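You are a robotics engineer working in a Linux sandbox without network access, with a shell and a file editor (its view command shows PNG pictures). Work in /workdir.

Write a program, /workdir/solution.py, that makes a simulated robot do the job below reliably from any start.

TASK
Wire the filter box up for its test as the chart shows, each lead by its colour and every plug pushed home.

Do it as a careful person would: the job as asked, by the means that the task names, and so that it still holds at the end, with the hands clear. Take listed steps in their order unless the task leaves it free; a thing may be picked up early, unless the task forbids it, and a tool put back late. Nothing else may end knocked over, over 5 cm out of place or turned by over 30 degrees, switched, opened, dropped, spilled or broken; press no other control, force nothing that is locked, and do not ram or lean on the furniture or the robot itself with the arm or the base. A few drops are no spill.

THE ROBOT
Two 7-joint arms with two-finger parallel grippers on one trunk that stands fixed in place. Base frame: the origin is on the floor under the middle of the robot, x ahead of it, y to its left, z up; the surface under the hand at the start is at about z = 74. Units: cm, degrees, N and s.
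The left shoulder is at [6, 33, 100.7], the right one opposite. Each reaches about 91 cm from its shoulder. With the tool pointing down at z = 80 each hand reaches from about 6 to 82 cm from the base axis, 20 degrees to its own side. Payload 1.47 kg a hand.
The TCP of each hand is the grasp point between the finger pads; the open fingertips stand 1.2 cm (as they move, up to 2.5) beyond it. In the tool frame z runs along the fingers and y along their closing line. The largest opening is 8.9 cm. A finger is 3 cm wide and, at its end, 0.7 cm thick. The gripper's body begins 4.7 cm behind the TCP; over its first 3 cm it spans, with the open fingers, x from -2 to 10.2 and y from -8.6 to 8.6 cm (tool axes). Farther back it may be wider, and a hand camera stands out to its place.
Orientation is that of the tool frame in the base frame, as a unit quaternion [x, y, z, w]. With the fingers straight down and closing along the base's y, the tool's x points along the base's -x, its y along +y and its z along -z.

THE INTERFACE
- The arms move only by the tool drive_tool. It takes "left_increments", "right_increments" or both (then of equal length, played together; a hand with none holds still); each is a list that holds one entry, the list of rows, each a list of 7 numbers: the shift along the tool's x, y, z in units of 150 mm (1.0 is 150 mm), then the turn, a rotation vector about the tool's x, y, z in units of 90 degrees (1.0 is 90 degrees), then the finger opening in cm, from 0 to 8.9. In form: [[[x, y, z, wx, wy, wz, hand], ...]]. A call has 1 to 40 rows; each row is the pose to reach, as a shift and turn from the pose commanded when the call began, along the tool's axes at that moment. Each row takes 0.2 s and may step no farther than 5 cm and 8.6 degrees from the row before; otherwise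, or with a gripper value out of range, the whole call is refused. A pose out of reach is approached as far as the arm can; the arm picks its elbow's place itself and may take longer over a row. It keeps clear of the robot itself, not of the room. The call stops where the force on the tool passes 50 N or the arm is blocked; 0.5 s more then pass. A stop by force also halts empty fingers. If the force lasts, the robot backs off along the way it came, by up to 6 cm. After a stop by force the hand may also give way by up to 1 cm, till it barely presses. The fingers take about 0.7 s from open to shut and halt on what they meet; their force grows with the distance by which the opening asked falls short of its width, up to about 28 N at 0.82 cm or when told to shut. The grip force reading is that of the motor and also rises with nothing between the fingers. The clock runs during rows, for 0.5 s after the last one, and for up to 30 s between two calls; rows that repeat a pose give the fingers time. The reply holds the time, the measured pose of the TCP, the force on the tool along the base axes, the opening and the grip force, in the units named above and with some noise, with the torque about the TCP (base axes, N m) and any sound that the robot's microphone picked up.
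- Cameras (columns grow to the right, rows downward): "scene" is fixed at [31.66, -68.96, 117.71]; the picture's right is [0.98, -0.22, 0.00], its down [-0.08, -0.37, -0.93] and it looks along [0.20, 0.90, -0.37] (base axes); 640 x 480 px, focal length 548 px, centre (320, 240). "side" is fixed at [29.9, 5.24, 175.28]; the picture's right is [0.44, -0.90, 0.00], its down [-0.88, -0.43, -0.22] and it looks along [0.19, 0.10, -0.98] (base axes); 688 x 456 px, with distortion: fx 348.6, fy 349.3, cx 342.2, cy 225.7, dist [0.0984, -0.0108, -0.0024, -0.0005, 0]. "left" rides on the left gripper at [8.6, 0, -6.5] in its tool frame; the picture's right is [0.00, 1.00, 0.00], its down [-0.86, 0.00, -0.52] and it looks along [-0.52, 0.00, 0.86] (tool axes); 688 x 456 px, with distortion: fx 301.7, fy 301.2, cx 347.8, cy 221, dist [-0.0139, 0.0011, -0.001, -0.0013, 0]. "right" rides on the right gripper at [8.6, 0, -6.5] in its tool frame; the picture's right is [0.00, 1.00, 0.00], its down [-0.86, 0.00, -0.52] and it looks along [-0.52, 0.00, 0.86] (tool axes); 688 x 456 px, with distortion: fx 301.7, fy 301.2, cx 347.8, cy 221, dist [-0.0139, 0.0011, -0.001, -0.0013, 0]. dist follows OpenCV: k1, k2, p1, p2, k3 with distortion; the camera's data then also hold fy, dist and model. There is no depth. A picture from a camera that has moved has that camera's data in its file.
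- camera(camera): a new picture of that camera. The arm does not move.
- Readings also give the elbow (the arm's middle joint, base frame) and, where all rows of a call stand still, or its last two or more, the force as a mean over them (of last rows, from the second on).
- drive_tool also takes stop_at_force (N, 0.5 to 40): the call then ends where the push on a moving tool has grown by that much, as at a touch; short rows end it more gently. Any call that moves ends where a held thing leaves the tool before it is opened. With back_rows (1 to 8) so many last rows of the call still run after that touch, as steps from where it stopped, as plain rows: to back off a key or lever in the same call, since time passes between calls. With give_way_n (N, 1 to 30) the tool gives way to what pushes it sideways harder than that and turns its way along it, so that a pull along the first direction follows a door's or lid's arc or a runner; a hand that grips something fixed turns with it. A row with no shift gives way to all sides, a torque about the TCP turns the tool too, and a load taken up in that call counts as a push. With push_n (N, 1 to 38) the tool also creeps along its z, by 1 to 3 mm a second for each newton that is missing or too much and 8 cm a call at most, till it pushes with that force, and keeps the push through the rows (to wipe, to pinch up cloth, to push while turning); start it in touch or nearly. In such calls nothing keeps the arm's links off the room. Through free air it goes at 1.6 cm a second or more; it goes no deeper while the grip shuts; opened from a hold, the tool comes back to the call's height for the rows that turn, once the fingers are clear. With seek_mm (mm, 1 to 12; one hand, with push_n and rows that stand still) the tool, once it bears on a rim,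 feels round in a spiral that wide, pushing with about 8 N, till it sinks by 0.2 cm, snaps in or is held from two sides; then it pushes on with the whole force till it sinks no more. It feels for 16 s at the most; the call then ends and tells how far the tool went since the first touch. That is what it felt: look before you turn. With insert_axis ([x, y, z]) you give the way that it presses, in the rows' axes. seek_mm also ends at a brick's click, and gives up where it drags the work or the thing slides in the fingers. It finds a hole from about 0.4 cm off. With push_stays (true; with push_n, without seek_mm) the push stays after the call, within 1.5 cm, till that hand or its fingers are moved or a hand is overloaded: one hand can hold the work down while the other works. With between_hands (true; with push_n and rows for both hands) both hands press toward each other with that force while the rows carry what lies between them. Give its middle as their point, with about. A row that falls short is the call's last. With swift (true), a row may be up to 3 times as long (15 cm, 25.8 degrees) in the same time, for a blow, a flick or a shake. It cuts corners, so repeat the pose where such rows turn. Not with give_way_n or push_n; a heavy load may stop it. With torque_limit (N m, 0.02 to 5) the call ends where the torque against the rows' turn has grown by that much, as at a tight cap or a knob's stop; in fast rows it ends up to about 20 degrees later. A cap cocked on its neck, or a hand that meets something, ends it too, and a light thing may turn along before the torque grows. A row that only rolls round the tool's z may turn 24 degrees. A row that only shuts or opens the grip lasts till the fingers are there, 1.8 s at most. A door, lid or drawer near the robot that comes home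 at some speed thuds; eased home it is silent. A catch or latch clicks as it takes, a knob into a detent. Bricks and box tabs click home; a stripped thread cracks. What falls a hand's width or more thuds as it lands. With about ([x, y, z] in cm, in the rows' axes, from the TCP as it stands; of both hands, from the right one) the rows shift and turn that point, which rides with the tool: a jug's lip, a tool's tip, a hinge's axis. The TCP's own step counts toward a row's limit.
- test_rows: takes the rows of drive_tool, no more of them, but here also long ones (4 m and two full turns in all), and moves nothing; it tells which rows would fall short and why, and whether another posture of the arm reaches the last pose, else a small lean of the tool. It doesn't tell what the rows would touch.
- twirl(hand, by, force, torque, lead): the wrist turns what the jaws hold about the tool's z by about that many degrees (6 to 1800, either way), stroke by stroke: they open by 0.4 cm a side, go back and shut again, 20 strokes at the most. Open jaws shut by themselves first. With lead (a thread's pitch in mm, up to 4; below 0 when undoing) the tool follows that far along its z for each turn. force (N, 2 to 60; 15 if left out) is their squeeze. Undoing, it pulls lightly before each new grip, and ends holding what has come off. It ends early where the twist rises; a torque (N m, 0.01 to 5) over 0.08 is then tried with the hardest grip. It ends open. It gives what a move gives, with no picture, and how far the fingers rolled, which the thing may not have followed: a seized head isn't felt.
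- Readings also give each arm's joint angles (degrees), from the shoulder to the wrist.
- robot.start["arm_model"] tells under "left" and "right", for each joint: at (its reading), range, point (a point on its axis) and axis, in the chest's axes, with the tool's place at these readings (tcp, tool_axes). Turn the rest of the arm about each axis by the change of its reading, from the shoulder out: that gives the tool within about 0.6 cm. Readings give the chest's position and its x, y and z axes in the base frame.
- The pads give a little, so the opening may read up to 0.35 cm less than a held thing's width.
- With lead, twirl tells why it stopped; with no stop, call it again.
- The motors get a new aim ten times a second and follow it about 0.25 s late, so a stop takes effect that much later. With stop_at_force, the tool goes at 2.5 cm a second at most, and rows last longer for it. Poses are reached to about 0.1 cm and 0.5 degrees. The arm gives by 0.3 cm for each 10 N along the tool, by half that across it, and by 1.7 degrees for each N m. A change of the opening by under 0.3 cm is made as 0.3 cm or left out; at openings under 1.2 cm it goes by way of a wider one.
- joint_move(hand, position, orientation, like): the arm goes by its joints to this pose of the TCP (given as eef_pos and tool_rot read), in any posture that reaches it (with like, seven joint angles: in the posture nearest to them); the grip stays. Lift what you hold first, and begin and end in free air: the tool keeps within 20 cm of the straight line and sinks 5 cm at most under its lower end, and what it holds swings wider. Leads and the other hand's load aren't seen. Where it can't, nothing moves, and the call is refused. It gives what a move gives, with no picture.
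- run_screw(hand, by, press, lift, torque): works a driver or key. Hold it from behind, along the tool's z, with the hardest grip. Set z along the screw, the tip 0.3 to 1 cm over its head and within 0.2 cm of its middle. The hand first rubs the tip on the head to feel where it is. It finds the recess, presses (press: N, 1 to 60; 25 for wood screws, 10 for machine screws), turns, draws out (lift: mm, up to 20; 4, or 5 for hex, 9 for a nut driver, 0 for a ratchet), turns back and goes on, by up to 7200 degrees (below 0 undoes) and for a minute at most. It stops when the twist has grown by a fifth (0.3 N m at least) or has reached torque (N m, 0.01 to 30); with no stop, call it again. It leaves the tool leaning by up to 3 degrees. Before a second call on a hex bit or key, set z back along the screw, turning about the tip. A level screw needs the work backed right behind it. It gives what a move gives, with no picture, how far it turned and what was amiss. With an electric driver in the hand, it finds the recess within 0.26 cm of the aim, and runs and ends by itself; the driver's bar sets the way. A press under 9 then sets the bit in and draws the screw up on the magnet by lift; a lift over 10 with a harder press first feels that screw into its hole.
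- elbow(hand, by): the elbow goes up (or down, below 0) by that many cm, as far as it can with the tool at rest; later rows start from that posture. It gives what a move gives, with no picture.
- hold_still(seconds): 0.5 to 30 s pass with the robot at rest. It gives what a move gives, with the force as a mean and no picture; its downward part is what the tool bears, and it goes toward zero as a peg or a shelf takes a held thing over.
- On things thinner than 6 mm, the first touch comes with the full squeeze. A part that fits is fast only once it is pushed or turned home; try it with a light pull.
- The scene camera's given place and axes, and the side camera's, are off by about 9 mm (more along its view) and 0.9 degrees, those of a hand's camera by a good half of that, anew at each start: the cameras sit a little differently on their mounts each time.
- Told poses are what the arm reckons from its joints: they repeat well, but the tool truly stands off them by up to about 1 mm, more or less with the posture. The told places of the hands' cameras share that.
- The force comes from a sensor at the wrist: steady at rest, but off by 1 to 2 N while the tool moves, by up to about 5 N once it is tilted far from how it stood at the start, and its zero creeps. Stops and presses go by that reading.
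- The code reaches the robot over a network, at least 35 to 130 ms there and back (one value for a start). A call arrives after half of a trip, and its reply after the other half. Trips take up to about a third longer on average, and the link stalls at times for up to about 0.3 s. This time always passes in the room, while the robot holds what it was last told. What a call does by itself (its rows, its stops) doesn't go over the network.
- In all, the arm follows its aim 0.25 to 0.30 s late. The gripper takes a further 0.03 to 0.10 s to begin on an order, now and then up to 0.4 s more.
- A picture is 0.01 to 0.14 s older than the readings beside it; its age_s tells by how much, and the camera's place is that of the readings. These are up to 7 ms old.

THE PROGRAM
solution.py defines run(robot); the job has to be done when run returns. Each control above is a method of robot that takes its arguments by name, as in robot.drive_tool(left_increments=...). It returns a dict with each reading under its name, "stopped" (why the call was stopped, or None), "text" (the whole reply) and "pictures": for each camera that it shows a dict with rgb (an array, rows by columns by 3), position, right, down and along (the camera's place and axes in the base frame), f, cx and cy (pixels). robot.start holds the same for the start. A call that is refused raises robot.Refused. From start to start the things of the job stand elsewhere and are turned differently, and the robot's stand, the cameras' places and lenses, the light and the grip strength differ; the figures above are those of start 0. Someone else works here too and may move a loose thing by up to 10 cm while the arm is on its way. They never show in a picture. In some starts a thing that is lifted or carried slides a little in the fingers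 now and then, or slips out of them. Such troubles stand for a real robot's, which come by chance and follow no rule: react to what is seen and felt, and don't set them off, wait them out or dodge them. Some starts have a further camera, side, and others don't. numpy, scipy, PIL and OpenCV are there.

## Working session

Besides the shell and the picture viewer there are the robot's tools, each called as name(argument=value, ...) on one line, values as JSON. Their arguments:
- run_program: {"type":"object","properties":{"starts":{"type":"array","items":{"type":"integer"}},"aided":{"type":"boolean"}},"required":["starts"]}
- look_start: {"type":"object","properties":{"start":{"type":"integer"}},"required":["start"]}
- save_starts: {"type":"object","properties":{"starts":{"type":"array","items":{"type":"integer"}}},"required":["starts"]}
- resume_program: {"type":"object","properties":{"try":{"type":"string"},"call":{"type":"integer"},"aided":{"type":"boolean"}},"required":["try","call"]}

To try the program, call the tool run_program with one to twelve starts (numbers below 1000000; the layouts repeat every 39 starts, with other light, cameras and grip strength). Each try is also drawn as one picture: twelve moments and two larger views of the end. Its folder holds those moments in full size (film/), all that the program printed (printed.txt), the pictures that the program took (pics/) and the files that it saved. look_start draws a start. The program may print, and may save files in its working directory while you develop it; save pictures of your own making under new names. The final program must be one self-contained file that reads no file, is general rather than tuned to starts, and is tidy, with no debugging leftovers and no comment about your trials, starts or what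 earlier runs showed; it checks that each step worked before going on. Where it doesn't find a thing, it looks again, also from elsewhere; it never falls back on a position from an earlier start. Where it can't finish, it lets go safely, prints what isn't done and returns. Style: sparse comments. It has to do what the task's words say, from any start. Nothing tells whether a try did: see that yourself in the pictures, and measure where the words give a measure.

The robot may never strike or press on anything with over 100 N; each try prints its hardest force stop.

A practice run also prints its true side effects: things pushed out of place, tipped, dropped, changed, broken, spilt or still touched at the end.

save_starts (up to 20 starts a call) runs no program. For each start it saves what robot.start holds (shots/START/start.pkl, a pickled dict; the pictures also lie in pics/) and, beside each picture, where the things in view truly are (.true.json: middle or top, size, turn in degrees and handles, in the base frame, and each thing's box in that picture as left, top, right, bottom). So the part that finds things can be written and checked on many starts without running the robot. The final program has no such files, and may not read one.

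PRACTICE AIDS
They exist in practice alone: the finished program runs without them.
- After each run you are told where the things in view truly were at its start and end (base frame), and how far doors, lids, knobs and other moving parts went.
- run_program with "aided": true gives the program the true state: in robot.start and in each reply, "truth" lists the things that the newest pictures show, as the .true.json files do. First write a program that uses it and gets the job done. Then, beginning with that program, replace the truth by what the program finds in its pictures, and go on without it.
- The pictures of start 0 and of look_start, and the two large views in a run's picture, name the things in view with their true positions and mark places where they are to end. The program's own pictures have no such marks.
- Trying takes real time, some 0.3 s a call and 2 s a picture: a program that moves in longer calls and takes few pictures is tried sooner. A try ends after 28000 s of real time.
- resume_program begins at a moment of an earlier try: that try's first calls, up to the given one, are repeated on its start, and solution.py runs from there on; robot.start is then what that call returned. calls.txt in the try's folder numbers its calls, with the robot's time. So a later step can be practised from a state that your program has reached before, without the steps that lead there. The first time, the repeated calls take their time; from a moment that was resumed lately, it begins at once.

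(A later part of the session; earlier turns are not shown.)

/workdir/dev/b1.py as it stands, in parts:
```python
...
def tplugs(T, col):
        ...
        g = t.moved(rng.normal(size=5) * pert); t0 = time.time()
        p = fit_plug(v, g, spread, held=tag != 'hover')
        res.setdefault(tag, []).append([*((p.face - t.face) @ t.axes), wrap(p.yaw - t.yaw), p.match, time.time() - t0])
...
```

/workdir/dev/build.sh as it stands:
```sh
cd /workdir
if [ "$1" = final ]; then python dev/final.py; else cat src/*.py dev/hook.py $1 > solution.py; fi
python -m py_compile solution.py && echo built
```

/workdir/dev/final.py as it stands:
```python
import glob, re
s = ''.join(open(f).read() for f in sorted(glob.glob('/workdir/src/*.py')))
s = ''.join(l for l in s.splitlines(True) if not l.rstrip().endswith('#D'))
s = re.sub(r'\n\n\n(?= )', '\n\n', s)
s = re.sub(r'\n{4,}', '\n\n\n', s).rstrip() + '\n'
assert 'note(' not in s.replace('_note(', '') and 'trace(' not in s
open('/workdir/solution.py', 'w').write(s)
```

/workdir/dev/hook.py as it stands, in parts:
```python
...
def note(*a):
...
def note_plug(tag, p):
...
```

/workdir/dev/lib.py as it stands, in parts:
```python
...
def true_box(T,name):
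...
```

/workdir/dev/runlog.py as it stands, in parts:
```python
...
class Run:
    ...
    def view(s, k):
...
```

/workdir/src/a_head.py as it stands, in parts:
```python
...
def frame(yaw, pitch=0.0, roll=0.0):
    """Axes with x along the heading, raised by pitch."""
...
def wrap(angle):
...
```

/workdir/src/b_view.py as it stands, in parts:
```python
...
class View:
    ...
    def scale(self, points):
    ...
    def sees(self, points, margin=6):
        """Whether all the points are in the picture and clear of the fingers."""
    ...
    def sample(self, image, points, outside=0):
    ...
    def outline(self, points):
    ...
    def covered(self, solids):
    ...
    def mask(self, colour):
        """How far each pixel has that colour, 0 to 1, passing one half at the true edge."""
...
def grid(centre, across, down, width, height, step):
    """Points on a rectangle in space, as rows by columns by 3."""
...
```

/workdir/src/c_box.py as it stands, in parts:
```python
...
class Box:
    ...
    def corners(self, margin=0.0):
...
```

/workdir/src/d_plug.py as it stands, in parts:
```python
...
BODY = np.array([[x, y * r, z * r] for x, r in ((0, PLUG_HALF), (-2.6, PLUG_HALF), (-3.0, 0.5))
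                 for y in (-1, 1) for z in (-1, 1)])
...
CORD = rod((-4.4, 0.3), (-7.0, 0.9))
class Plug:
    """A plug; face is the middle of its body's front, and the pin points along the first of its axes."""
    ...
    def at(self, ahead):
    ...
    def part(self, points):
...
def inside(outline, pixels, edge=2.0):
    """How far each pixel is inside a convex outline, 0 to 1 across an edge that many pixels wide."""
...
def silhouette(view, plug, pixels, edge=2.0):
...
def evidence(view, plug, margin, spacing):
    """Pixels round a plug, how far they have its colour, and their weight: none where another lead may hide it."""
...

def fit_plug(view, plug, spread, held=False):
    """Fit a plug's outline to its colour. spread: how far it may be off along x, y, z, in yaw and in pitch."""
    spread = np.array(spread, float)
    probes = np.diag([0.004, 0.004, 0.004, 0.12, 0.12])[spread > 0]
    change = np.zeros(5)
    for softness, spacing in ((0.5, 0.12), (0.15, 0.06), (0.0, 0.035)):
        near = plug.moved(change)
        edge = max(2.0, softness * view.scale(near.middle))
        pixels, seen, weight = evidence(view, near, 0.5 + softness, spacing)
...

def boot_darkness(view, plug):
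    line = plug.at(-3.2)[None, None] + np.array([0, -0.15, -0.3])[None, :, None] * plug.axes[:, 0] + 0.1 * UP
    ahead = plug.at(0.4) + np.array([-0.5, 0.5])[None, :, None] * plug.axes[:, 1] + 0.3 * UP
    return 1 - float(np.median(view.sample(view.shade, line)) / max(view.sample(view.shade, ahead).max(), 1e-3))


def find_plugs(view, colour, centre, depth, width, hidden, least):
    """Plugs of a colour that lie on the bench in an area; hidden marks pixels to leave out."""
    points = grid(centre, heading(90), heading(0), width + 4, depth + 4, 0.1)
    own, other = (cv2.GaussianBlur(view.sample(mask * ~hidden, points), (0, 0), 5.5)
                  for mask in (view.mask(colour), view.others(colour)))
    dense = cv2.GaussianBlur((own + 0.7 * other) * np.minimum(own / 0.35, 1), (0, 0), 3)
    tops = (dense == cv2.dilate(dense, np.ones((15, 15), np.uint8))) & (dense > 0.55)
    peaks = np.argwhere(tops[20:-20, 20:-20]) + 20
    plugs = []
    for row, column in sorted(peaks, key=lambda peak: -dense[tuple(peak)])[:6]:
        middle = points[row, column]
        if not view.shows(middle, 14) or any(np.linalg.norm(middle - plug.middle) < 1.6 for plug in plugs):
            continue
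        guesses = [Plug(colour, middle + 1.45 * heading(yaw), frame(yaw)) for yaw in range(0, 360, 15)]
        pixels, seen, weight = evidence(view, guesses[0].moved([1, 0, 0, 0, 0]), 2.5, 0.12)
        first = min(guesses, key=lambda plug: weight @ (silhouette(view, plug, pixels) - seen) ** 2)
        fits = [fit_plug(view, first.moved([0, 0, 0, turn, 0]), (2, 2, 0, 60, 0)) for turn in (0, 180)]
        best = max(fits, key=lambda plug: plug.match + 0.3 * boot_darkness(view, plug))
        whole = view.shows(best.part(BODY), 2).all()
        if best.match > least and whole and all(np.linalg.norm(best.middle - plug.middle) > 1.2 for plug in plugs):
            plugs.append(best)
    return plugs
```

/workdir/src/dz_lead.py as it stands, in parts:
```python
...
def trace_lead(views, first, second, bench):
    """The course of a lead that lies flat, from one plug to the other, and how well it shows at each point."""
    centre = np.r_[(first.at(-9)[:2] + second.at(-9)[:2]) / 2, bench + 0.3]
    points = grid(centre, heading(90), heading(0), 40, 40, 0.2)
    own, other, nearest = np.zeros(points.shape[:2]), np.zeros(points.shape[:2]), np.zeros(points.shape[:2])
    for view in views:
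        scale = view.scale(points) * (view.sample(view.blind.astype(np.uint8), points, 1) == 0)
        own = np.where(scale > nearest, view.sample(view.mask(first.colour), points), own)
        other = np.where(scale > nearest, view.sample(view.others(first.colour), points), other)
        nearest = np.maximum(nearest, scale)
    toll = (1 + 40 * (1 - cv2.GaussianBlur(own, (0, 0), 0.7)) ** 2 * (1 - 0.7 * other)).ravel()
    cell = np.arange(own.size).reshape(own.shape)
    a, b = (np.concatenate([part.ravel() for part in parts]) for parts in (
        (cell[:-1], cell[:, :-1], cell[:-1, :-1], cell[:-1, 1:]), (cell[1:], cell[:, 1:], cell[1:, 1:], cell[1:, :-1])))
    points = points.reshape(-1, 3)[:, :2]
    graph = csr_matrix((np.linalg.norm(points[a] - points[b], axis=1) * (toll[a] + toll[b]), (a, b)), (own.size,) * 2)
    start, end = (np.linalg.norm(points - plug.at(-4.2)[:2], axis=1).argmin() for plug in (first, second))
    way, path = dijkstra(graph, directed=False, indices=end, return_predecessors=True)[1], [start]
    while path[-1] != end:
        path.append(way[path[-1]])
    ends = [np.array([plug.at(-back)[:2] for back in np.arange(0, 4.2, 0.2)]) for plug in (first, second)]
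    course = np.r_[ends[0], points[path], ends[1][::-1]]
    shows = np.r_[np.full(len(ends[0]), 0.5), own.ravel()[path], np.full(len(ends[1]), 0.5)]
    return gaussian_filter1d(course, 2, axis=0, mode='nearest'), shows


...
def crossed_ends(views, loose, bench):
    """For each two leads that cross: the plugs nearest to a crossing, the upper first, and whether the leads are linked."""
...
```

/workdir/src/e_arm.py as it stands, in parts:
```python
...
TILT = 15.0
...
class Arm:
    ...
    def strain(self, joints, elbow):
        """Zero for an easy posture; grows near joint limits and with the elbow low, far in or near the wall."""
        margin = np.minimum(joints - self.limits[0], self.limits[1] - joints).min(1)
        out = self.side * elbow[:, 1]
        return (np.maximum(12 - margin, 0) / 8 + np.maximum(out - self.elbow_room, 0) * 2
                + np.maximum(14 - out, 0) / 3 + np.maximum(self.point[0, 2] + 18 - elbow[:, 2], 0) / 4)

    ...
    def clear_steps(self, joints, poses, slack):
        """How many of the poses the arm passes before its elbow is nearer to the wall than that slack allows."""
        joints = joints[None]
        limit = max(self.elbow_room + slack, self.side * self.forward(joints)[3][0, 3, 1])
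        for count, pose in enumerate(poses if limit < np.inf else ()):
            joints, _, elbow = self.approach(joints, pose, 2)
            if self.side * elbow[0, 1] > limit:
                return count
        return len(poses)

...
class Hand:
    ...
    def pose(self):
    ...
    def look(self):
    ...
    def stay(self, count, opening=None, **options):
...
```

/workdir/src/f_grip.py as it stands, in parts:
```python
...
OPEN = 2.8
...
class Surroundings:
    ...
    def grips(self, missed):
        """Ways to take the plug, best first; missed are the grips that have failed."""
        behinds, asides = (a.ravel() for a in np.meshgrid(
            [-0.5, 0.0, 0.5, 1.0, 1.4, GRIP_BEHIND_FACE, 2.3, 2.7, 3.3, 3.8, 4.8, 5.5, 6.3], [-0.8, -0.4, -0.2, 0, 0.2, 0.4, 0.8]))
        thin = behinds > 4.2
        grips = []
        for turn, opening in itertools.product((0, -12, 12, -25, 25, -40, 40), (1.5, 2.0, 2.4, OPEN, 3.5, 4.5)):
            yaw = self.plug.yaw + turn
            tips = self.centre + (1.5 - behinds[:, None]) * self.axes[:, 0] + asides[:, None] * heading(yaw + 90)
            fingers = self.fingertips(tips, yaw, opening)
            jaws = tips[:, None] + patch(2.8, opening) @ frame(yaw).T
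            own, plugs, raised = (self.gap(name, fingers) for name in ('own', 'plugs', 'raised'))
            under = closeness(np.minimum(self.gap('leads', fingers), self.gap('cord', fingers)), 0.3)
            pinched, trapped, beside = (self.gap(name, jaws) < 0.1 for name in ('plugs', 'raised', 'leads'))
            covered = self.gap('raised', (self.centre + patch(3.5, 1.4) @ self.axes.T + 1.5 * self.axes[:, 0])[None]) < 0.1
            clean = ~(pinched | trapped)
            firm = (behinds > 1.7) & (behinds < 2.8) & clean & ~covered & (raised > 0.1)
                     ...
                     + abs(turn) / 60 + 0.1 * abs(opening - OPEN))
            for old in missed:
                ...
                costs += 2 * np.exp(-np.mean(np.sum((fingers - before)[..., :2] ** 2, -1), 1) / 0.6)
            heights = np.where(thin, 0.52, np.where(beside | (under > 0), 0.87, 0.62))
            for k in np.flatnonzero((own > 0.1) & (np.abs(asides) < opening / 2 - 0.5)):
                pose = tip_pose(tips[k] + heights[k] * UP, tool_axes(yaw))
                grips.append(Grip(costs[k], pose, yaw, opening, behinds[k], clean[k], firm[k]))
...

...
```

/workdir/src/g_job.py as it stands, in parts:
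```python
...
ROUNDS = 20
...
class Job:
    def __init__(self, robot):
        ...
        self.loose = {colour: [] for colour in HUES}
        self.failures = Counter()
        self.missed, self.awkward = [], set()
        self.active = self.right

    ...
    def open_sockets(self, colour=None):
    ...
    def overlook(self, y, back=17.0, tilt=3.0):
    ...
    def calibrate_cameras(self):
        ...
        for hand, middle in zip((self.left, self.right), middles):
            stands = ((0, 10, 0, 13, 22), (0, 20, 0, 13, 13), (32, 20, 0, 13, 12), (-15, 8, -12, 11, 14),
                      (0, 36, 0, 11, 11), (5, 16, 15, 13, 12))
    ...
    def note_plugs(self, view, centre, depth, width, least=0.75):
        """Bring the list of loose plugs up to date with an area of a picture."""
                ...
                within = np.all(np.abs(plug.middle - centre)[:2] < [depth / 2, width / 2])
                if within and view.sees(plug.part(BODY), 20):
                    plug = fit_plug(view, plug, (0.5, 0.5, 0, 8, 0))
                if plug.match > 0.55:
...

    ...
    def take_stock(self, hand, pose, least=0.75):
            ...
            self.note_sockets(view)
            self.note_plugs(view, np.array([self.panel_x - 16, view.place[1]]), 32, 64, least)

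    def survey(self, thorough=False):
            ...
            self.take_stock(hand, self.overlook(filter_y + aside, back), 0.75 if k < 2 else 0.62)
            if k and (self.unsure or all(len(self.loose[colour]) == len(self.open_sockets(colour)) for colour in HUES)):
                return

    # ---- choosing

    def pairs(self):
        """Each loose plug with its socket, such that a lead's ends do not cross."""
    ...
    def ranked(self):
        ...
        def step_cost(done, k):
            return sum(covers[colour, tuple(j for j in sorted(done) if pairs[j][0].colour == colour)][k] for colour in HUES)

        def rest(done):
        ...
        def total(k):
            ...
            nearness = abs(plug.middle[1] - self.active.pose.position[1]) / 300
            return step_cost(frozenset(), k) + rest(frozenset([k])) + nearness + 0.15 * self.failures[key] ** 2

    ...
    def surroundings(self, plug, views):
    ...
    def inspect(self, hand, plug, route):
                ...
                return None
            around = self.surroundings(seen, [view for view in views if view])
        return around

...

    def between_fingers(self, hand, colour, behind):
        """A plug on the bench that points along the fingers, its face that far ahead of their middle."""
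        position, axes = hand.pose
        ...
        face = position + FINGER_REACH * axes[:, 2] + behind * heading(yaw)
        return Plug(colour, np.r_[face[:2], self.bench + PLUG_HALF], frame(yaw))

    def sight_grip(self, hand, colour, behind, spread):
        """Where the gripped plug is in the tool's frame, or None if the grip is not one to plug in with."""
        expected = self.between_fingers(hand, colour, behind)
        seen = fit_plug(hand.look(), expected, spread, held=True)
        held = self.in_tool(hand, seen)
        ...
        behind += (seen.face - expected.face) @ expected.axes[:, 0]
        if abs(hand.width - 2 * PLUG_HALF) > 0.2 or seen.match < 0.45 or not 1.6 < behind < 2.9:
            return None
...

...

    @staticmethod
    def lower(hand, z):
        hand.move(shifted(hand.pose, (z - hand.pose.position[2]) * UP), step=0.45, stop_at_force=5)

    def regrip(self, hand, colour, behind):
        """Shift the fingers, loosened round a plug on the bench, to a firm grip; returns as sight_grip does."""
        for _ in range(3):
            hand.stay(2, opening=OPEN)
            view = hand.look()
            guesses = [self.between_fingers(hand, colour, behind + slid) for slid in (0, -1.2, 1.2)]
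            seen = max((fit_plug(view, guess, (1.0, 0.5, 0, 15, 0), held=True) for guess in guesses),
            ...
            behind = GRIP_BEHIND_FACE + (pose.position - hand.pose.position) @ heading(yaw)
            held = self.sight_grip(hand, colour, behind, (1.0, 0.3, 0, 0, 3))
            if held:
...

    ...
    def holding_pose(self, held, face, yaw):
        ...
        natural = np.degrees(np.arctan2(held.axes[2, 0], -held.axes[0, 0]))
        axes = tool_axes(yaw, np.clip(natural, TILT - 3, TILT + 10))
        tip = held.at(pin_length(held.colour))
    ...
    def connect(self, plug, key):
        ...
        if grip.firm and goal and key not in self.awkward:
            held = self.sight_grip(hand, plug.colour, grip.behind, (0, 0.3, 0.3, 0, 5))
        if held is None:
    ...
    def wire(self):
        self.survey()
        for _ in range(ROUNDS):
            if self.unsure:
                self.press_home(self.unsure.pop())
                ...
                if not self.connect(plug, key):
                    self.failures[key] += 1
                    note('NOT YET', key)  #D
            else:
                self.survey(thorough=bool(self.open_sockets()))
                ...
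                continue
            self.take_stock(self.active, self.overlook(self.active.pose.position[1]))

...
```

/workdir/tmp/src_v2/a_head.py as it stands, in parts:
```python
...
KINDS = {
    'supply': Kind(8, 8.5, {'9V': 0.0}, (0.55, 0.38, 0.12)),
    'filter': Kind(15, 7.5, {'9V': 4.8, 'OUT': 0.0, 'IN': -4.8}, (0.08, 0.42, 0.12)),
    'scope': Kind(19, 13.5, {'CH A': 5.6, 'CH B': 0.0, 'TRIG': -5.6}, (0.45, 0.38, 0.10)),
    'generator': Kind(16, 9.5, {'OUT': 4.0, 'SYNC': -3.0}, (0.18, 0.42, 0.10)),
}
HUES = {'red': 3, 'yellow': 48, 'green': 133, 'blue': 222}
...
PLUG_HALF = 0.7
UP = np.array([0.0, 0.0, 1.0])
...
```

View /workdir/tmp/m.png

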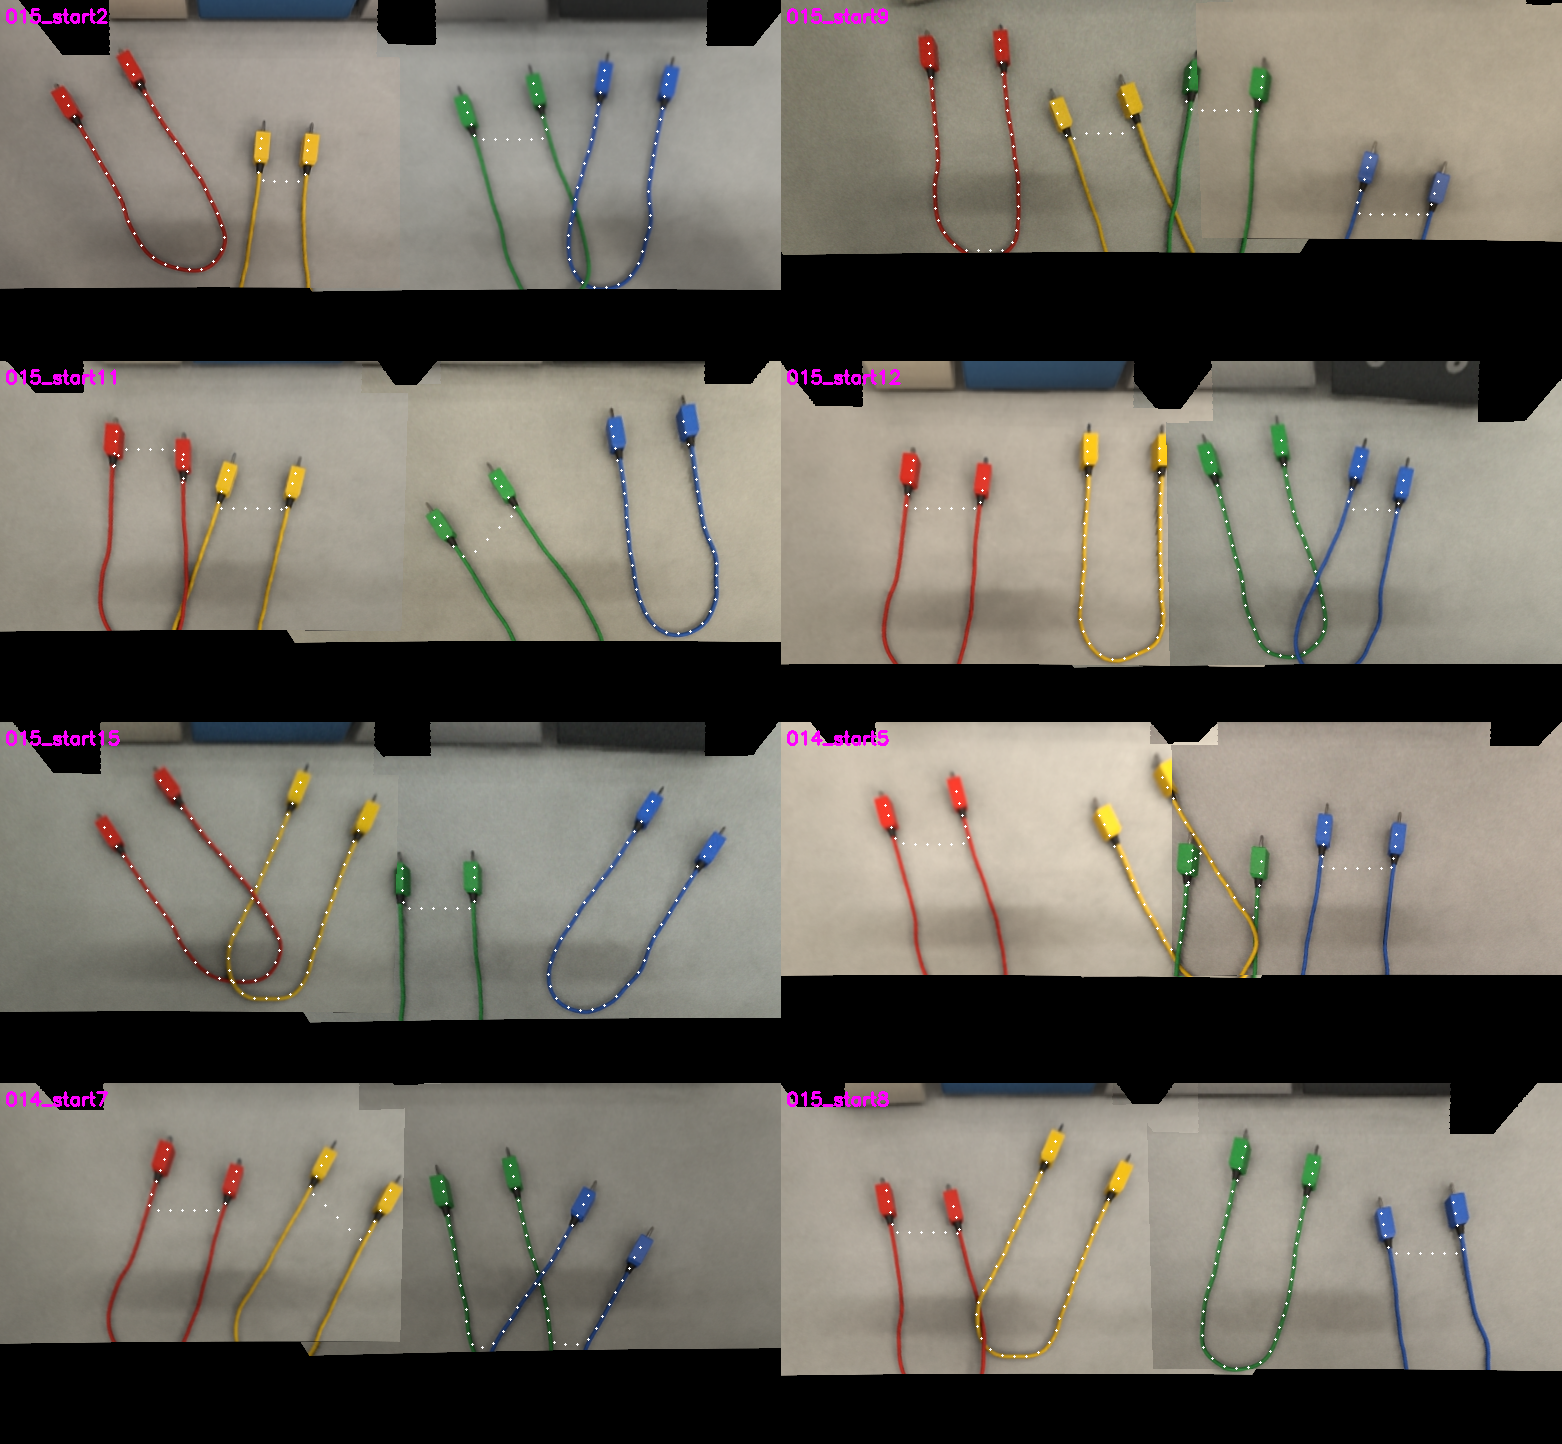

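```bash
cd /workdir; python - <<'E'
def sub(f, a, b):
    s = open('src/' + f).read(); assert s.count(a) == 1, (f, a, s.count(a)); open('src/' + f, 'w').write(s.replace(a, b))
sub('dz_lead.py', "toll = (1 + 40 * (1 - cv2.GaussianBlur(own, (0, 0), 0.7)) ** 2 * (1 - 0.7 * other)).ravel()",
 "toll = np.where(nearest > 0, 1 + 60 * (1 - cv2.GaussianBlur(own, (0, 0), 0.7)) ** 2 * (1 - 0.75 * other), 8).ravel()")
sub('e_arm.py', '''        return (np.maximum(12 - margin, 0) / 8 + np.maximum(out - self.elbow_room, 0) * 2
                + np.maximum(14''', '''        return (np.maximum(15 - margin, 0) / 7 + np.maximum(out - self.elbow_room, 0) * 2
                + np.maximum(out - self.elbow_room + 5, 0) / 8 + np.maximum(14''')
sub('e_arm.py', '''        """How many of the poses the arm passes before its elbow is nearer to the wall than that slack allows."""
        joints = joints[None]
''', '''        """How many of the poses the arm can surely pass with its elbow no more than slack beyond its room."""
        joints = start = joints[None]
''')
sub('e_arm.py', '''            if self.side * elbow[0, 1] > limit:
''', '''            doubt = max(np.abs(joints - start).max() / 3 - 3, 0) if count else 0
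            if self.side * elbow[0, 1] + doubt > limit:
''')
sub('g_job.py', "(-15, 8, -12, 11, 14)", "(-4, 8, -10, 11, 14)")
sub('g_job.py', '''            self.note_plugs(view, np.array([self.panel_x - 16, view.place[1]]), 32, 64, least)
''', '''            self.note_plugs(view, np.array([self.panel_x - 17, view.place[1]]), 34, 64, least)
        return view
''')
sub('g_job.py', '''            if k and (self.unsure or all(len(self.loose[colour]) == len(self.open_sockets(colour)) for colour in HUES)):
                return

    # ---- choosing
''', '''            if k and (self.unsure or self.all_found()):
                return

    def all_found(self):
        return all(len(self.loose[colour]) == len(self.open_sockets(colour)) for colour in HUES)

    # ---- choosing

    def study_leads(self):
        """Where leads cross, the upper end goes first, which undoes a twist; linked ends go before the free ones."""
        filter_y = self.boxes['filter'].front[1]
        views = [self.take_stock(hand, self.overlook(filter_y + aside, back, tilt))
                 for hand, aside in ((self.right, -28), (self.left, 2)) for back, tilt in ((21, -18), (17, 3))]
        if not self.all_found():
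            self.survey(thorough=True)
        keys = dict(self.pairs())
        for upper, lower, linked in crossed_ends([view for view in views if view], self.loose, self.bench):
            note('crossed', keys[upper], keys[lower], linked)  #D
            self.precedence[keys[upper], keys[lower]] = 4.0 if linked else 0.4
            for plug in self.loose[upper.colour] + self.loose[lower.colour]:
                if linked and plug not in (upper, lower):
                    self.precedence[keys[lower], keys[plug]] += 1.0
''')
sub('g_job.py', "        self.failures = Counter()\n", "        self.failures, self.precedence = Counter(), Counter()\n")
sub('g_job.py', '''            return sum(covers[colour, tuple(j for j in sorted(done) if pairs[j][0].colour == colour)][k] for colour in HUES)
''', '''            early = sum(self.precedence[key, pairs[k][1]] for j, (_, key) in enumerate(pairs) if j not in done)
            return early + sum(covers[colour, tuple(j for j in sorted(done) if pairs[j][0].colour == colour)][k]
                               for colour in HUES)
''')
sub('g_job.py', '''        self.survey()
        for _ in range(ROUNDS):
            if self.unsure:''', '''        self.study_leads()
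        for _ in range(ROUNDS):
            aside = 0
            if self.unsure:''')
sub('g_job.py', '''                    self.failures[key] += 1
''', '''                    self.failures[key] += 1
                    aside = plug.middle[1] + (0, 0, 7, -7)[self.failures[key] % 4] - self.active.pose.position[1]
''')
sub('g_job.py', "self.overlook(self.active.pose.position[1]))", "self.overlook(self.active.pose.position[1] + aside))")
sub('g_job.py', "0.15 * self.failures[key] ** 2", "0.15 * self.failures[key] ** 3")
sub('d_plug.py', '''def find_plugs(''', '''def cord_shows(view, plug):
    behind = grid(plug.at(-5.2) - 0.2 * UP, plug.axes[:, 1], plug.axes[:, 0], 1.6, 1.6, 0.1)
    return float(view.sample(view.mask(plug.colour), behind).max(1).mean())


def find_plugs(''')
sub('d_plug.py', '''        best = max(fits, key=lambda plug: plug.match + 0.3 * boot_darkness(view, plug))
''', '''        best = max(fits, key=lambda plug: plug.match + 0.3 * boot_darkness(view, plug) + 0.2 * cord_shows(view, plug)
                   + 0.05 * plug.axes[0, 0])
''')
E
cd dev; cat > b2.py <<'E'
from runlog import *
from b1 import tplugs
import re
n = bad = 0; ms = []
for run in sys.argv[1:]:
    r = Run(run)
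    ks = [int(m[1]) for m in (re.match(r'\[\d+\|(\d+)\] loose', l) for l in open(r.d + '/notes.txt')) if m][::2]
    for k in ks:
        v = r.view(k); T = r.meta[k]['truth']
        boxes = [b for b in (true_box(T, n) for n in KINDS) if b]
        hidden = v.covered([b.corners(0.3) for b in boxes])
        for c in HUES:
            for t in tplugs(T, c):
                if t.face[2] > 77 or not v.sees(t.part(BODY), 20) or abs(t.face[1] - v.place[1]) > 30: continue
                f = find_plugs(v, c, np.r_[t.middle[:2], 74.7], 4, 4, hidden, 0.6); n += 1
                f = min(f, key=lambda p: np.linalg.norm(p.middle - t.middle), default=None)
                if f is None or np.linalg.norm((f.face - t.face)[:2]) > 0.6 or abs(wrap(f.yaw - t.yaw)) > 10 or f.match < 0.75:
                    bad += 1; print(run, k, c, t.face.round(1), t.tilt, f and ((f.face - t.face).round(1), round(wrap(f.yaw - t.yaw)), round(f.match, 2)))
print(n, bad)
E
time python b2.py 015_start11 015_start2 | tail -22; cd ..; bash dev/build.sh
```

```text
015_start11 63 red [56.3  7.3 75.2] 65 (array([ 1.2,  0.3, -0.5]), 2, 0.78)
015_start11 65 red [56.3  7.3 75.2] 65 (array([ 1.2,  0.3, -0.5]), 2, 0.78)
015_start11 67 red [56.3  7.3 75.2] 65 (array([ 1.2,  0.3, -0.5]), 2, 0.78)
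015_start11 69 red [56.3  7.3 75.2] 65 (array([ 1.1,  0.3, -0.5]), 2, 0.77)
015_start11 71 red [56.3  7.3 75.2] 65 (array([ 1.2,  0.3, -0.5]), 2, 0.78)
68 5
built
real	0m8.607s
user	0m8.605s
sys	0m0.192s
```

```bash
cd /workdir; python - <<'E'
def sub(f, a, b):
    s = open('src/' + f).read(); assert s.count(a) == 1, (f, a, s.count(a)); open('src/' + f, 'w').write(s.replace(a, b))
s = open('src/d_plug.py').read()
a = s.index('def fit_plug('); b = s.index('def boot_darkness')
s = s[:a] + '''class Sighting:
    """A plug's colour in one picture, near a first guess; softness widens the edges for a coarse fit."""

    def __init__(self, view, guess, softness, spacing, held):
        self.view, self.edge = view, max(2.0, softness * view.scale(guess.middle))
        self.pixels, self.seen, weight = evidence(view, guess, 0.5 + softness, spacing)
        self.weight = np.maximum(weight, held) * (inside(view.outline(guess.part(CORD)), self.pixels) < 0.5)
        self.amount = self.seen.sum()

    def errors(self, plug):
        return 4 * self.weight * (silhouette(self.view, plug, self.pixels, self.edge) - self.seen) / self.amount ** 0.25

    def match(self, plug):
        model = silhouette(self.view, plug, self.pixels)
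        near = inside(self.view.outline(plug.part((BODY + [1.5, 0, 0]) * [1.25, 1.5, 1.5] - [1.5, 0, 0])), self.pixels)
        return float(self.weight @ np.minimum(model, self.seen)
                     / max(self.weight @ np.maximum(model, self.seen * near), 0.6 * model.sum(), 1))


def fit_plug(views, plug, spread, held=False):
    """Fit a plug's outline to its colour. spread: how far it may be off along x, y, z, in yaw and in pitch."""
    spread = np.array(spread, float)
    probes = np.diag([0.004, 0.004, 0.004, 0.12, 0.12])[spread > 0]
    change = np.zeros(5)
    for softness, spacing in ((0.5, 0.12), (0.15, 0.06), (0.0, 0.035)):
        sightings = [Sighting(view, plug.moved(change), softness, spacing, held) for view in views]
        sightings = [sighting for sighting in sightings if sighting.amount > 12]
        if not sightings:
            return Plug(plug.colour, plug.face, plug.axes)

        def errors(trial):
            moved = plug.moved(trial)
            return np.concatenate([s.errors(moved) for s in sightings] + [trial[spread > 0] / spread[spread > 0]])

        for _ in range(6):
            base = errors(change)
            slopes = np.array([errors(change + probe) - base for probe in probes]).T
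            steps = np.linalg.lstsq(slopes, -base, rcond=None)[0]
            change = min((change + stretch * steps @ probes for stretch in (0.5, 1.2, 3)),
                         key=lambda trial: np.sum(errors(trial) ** 2))
            if np.abs(steps).max() < 1 + 8 * softness:
                break
    plug = plug.moved(change)
    plug.match = np.mean([sighting.match(plug) for sighting in sightings])
    return plug


''' + s[b:]
s = s.replace('fit_plug(view,', 'fit_plug([view],')
open('src/d_plug.py', 'w').write(s)
s = open('src/g_job.py').read()
s = s.replace('fit_plug(view,', 'fit_plug([view],').replace('fit_plug(hand.look(),', 'fit_plug([hand.look()],')
open('src/g_job.py', 'w').write(s)
sub('g_job.py', '''            around = self.surroundings(seen, [view for view in views if view])
''', '''            views = [view for view in views if view]
            solid = fit_plug([view for view in views if view.sees(seen.part(BODY))], seen, (1, 1, 1, 10, 15))
            note_plug('solid', solid)  #D
            if solid.match > 0.7 and len(views) > 1:
                self.loose[plug.colour][self.loose[plug.colour].index(seen)] = seen = solid
            around = self.surroundings(seen, views)
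''')
sub('g_job.py', '''    def between_fingers(self, hand, colour, behind):
        """A plug on the bench that points along the fingers, its face that far ahead of their middle."""''',
'''    @staticmethod
    def between_fingers(hand, plug, behind):
        """That plug brought into line with the fingers, its face that far ahead of their middle."""''')
sub('g_job.py', "        return Plug(colour, np.r_[face[:2], self.bench + PLUG_HALF], frame(yaw))\n", "        return Plug(plug.colour, np.r_[face[:2], plug.face[2]], frame(yaw, plug.pitch))\n")
sub('g_job.py', "def sight_grip(self, hand, colour, behind, spread):", "def sight_grip(self, hand, plug, behind, spread):")
sub('g_job.py', "expected = self.between_fingers(hand, colour, behind)", "expected = self.between_fingers(hand, plug, behind)")
sub('g_job.py', " or seen.match < 0.45 or not 1.6 < behind < 2.9:", " or seen.match < 0.45 or not (1.6 < behind < 2.9 and -22 < seen.pitch < 9):")
sub('g_job.py', '''        for _ in range(3):
            hand.stay(2, opening=OPEN)
''', '''        flat = Plug(colour, (self.bench + PLUG_HALF) * UP, frame(0))
        for _ in range(3):
            hand.stay(2, opening=OPEN)
''')
sub('g_job.py', "self.between_fingers(hand, colour, behind + slid)", "self.between_fingers(hand, flat, behind + slid)")
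sub('g_job.py', "self.sight_grip(hand, colour, behind, (1.0, 0.3, 0, 0, 3))", "self.sight_grip(hand, flat, behind, (1.0, 0.3, 0, 0, 5))")
sub('g_job.py', "self.sight_grip(hand, plug.colour, grip.behind,", "self.sight_grip(hand, around.plug, grip.behind,")
sub('g_job.py', "TILT - 3, TILT + 10", "TILT - 3, TILT + 17")
sub('g_job.py', '''                if within and view.sees(plug.part(BODY), 20):
                    plug = fit_plug([view], plug,''', '''                if within and view.sees(plug.part(BODY), 20):
                    plug = fit_plug([view], plug,''')
E
sed -i 's/fit_plug(v, /fit_plug([v], /' dev/b1.py; cd dev; python b1.py; cat > b3.py <<'E'
from runlog import *
from b1 import tplugs
import re
for run in sys.argv[1:]:
    r = Run(run); h = None
    for l in open(r.d + '/notes.txt'):
        m = re.match(r'\[\d+\|(\d+)\] (\S+)', l)
        if not m: continue
        k, tag = int(m[1]), m[2]
        if tag == '==': col = re.search(r'\) (\w+)', l)[1]
        if tag == 'hover': h = k
        if tag == 'grip' and k > h:
            vs = [r.view(j) for j in range(h, k + 1)]; tip = r.meta[h]['pose'][0]
            t = min(tplugs(r.meta[h]['truth'], col), key=lambda p: np.linalg.norm((p.middle - tip)[:2]))
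            g = fit_plug(vs[:1], Plug(col, np.r_[t.face[:2], 74.74], t.axes), (2, 2, 0, 60, 0)); t0 = time.time()
            p = fit_plug([v for v in vs if v.sees(g.part(BODY))], g, (1, 1, 1, 10, 15))
            print(run[-2:], k, t.tilt, ((g.face - t.face) @ t.axes).round(2), ((p.face - t.face) @ t.axes).round(2), round(p.pitch), round(p.match, 2))
E
python b3.py 015_start9 015_start12 | head -24; cd ..; bash dev/build.sh
```

```text
hover 41 mean [0.06 0.   0.   0.15 0.92 0.09] sd [0.08 0.06 0.   0.38 0.02 0.01] max [0.2  0.13 0.   0.97 0.95 0.13] minm 0.86
held 31 mean [-0.   -0.01  0.03  0.    0.84  0.09] sd [0.03 0.04 0.06 0.   0.04 0.01] max [0.08 0.09 0.14 0.   0.91 0.12] minm 0.69
regrip 8 mean [ 0.21 -0.01  0.   -0.32  0.9   0.1 ] sd [0.07 0.04 0.   1.15 0.04 0.01] max [0.35 0.07 0.   2.46 0.93 0.12] minm 0.82
t9 34 89 [-0.01 -0.01  0.04] [-0.1  -0.02 -0.07] -4 0.92
t9 50 89 [-0.11  0.11  0.04] [-0.08  0.11 -0.08] -5 0.9
t9 54 90 [-0.05  0.11  0.04] [-0.06  0.1  -0.1 ] -4 0.91
t9 60 89 [0.05 0.07 0.04] [-0.04  0.06 -0.07] -5 0.9
t9 64 90 [-0.03  0.04  0.04] [-0.07  0.04 -0.04] -4 0.87
t9 68 90 [-0.11  0.01  0.04] [-0.04  0.   -0.12] -5 0.89
t9 72 90 [-0.11  0.14  0.04] [-0.03  0.11 -0.11] -3 0.82
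t9 76 90 [-0.06  0.1   0.04] [-0.08  0.08 -0.07] -4 0.91
t9 80 90 [ 1.1   0.05 -1.36] [-0.07  0.05 -0.06] -3 0.91
t9 84 90 [ 1.1   0.06 -1.36] [-0.05  0.05 -0.08] -3 0.92
t9 88 90 [ 1.02  0.01 -1.36] [-0.06  0.01 -0.07] -3 0.93
12 25 90 [0.1  0.08 0.04] [ 0.15  0.06 -0.14] -3 0.91
12 42 90 [0.09 0.05 0.04] [ 0.09  0.06 -0.03] -3 0.87
12 53 90 [-0.05  0.06  0.04] [ 0.05  0.05 -0.08] -3 0.9
built
```

```bash
cd /workdir; python - <<'E'
def sub(f, a, b):
    s = open('src/' + f).read(); assert s.count(a) == 1, (f, a, s.count(a)); open('src/' + f, 'w').write(s.replace(a, b))
sub('f_grip.py', '''0.87, 0.62))
''', '''0.87, 0.62))
            heights = np.maximum(heights, self.plug.middle[2] - self.bench - 0.3)
''')
E
bash dev/build.sh
```

```text
built
```

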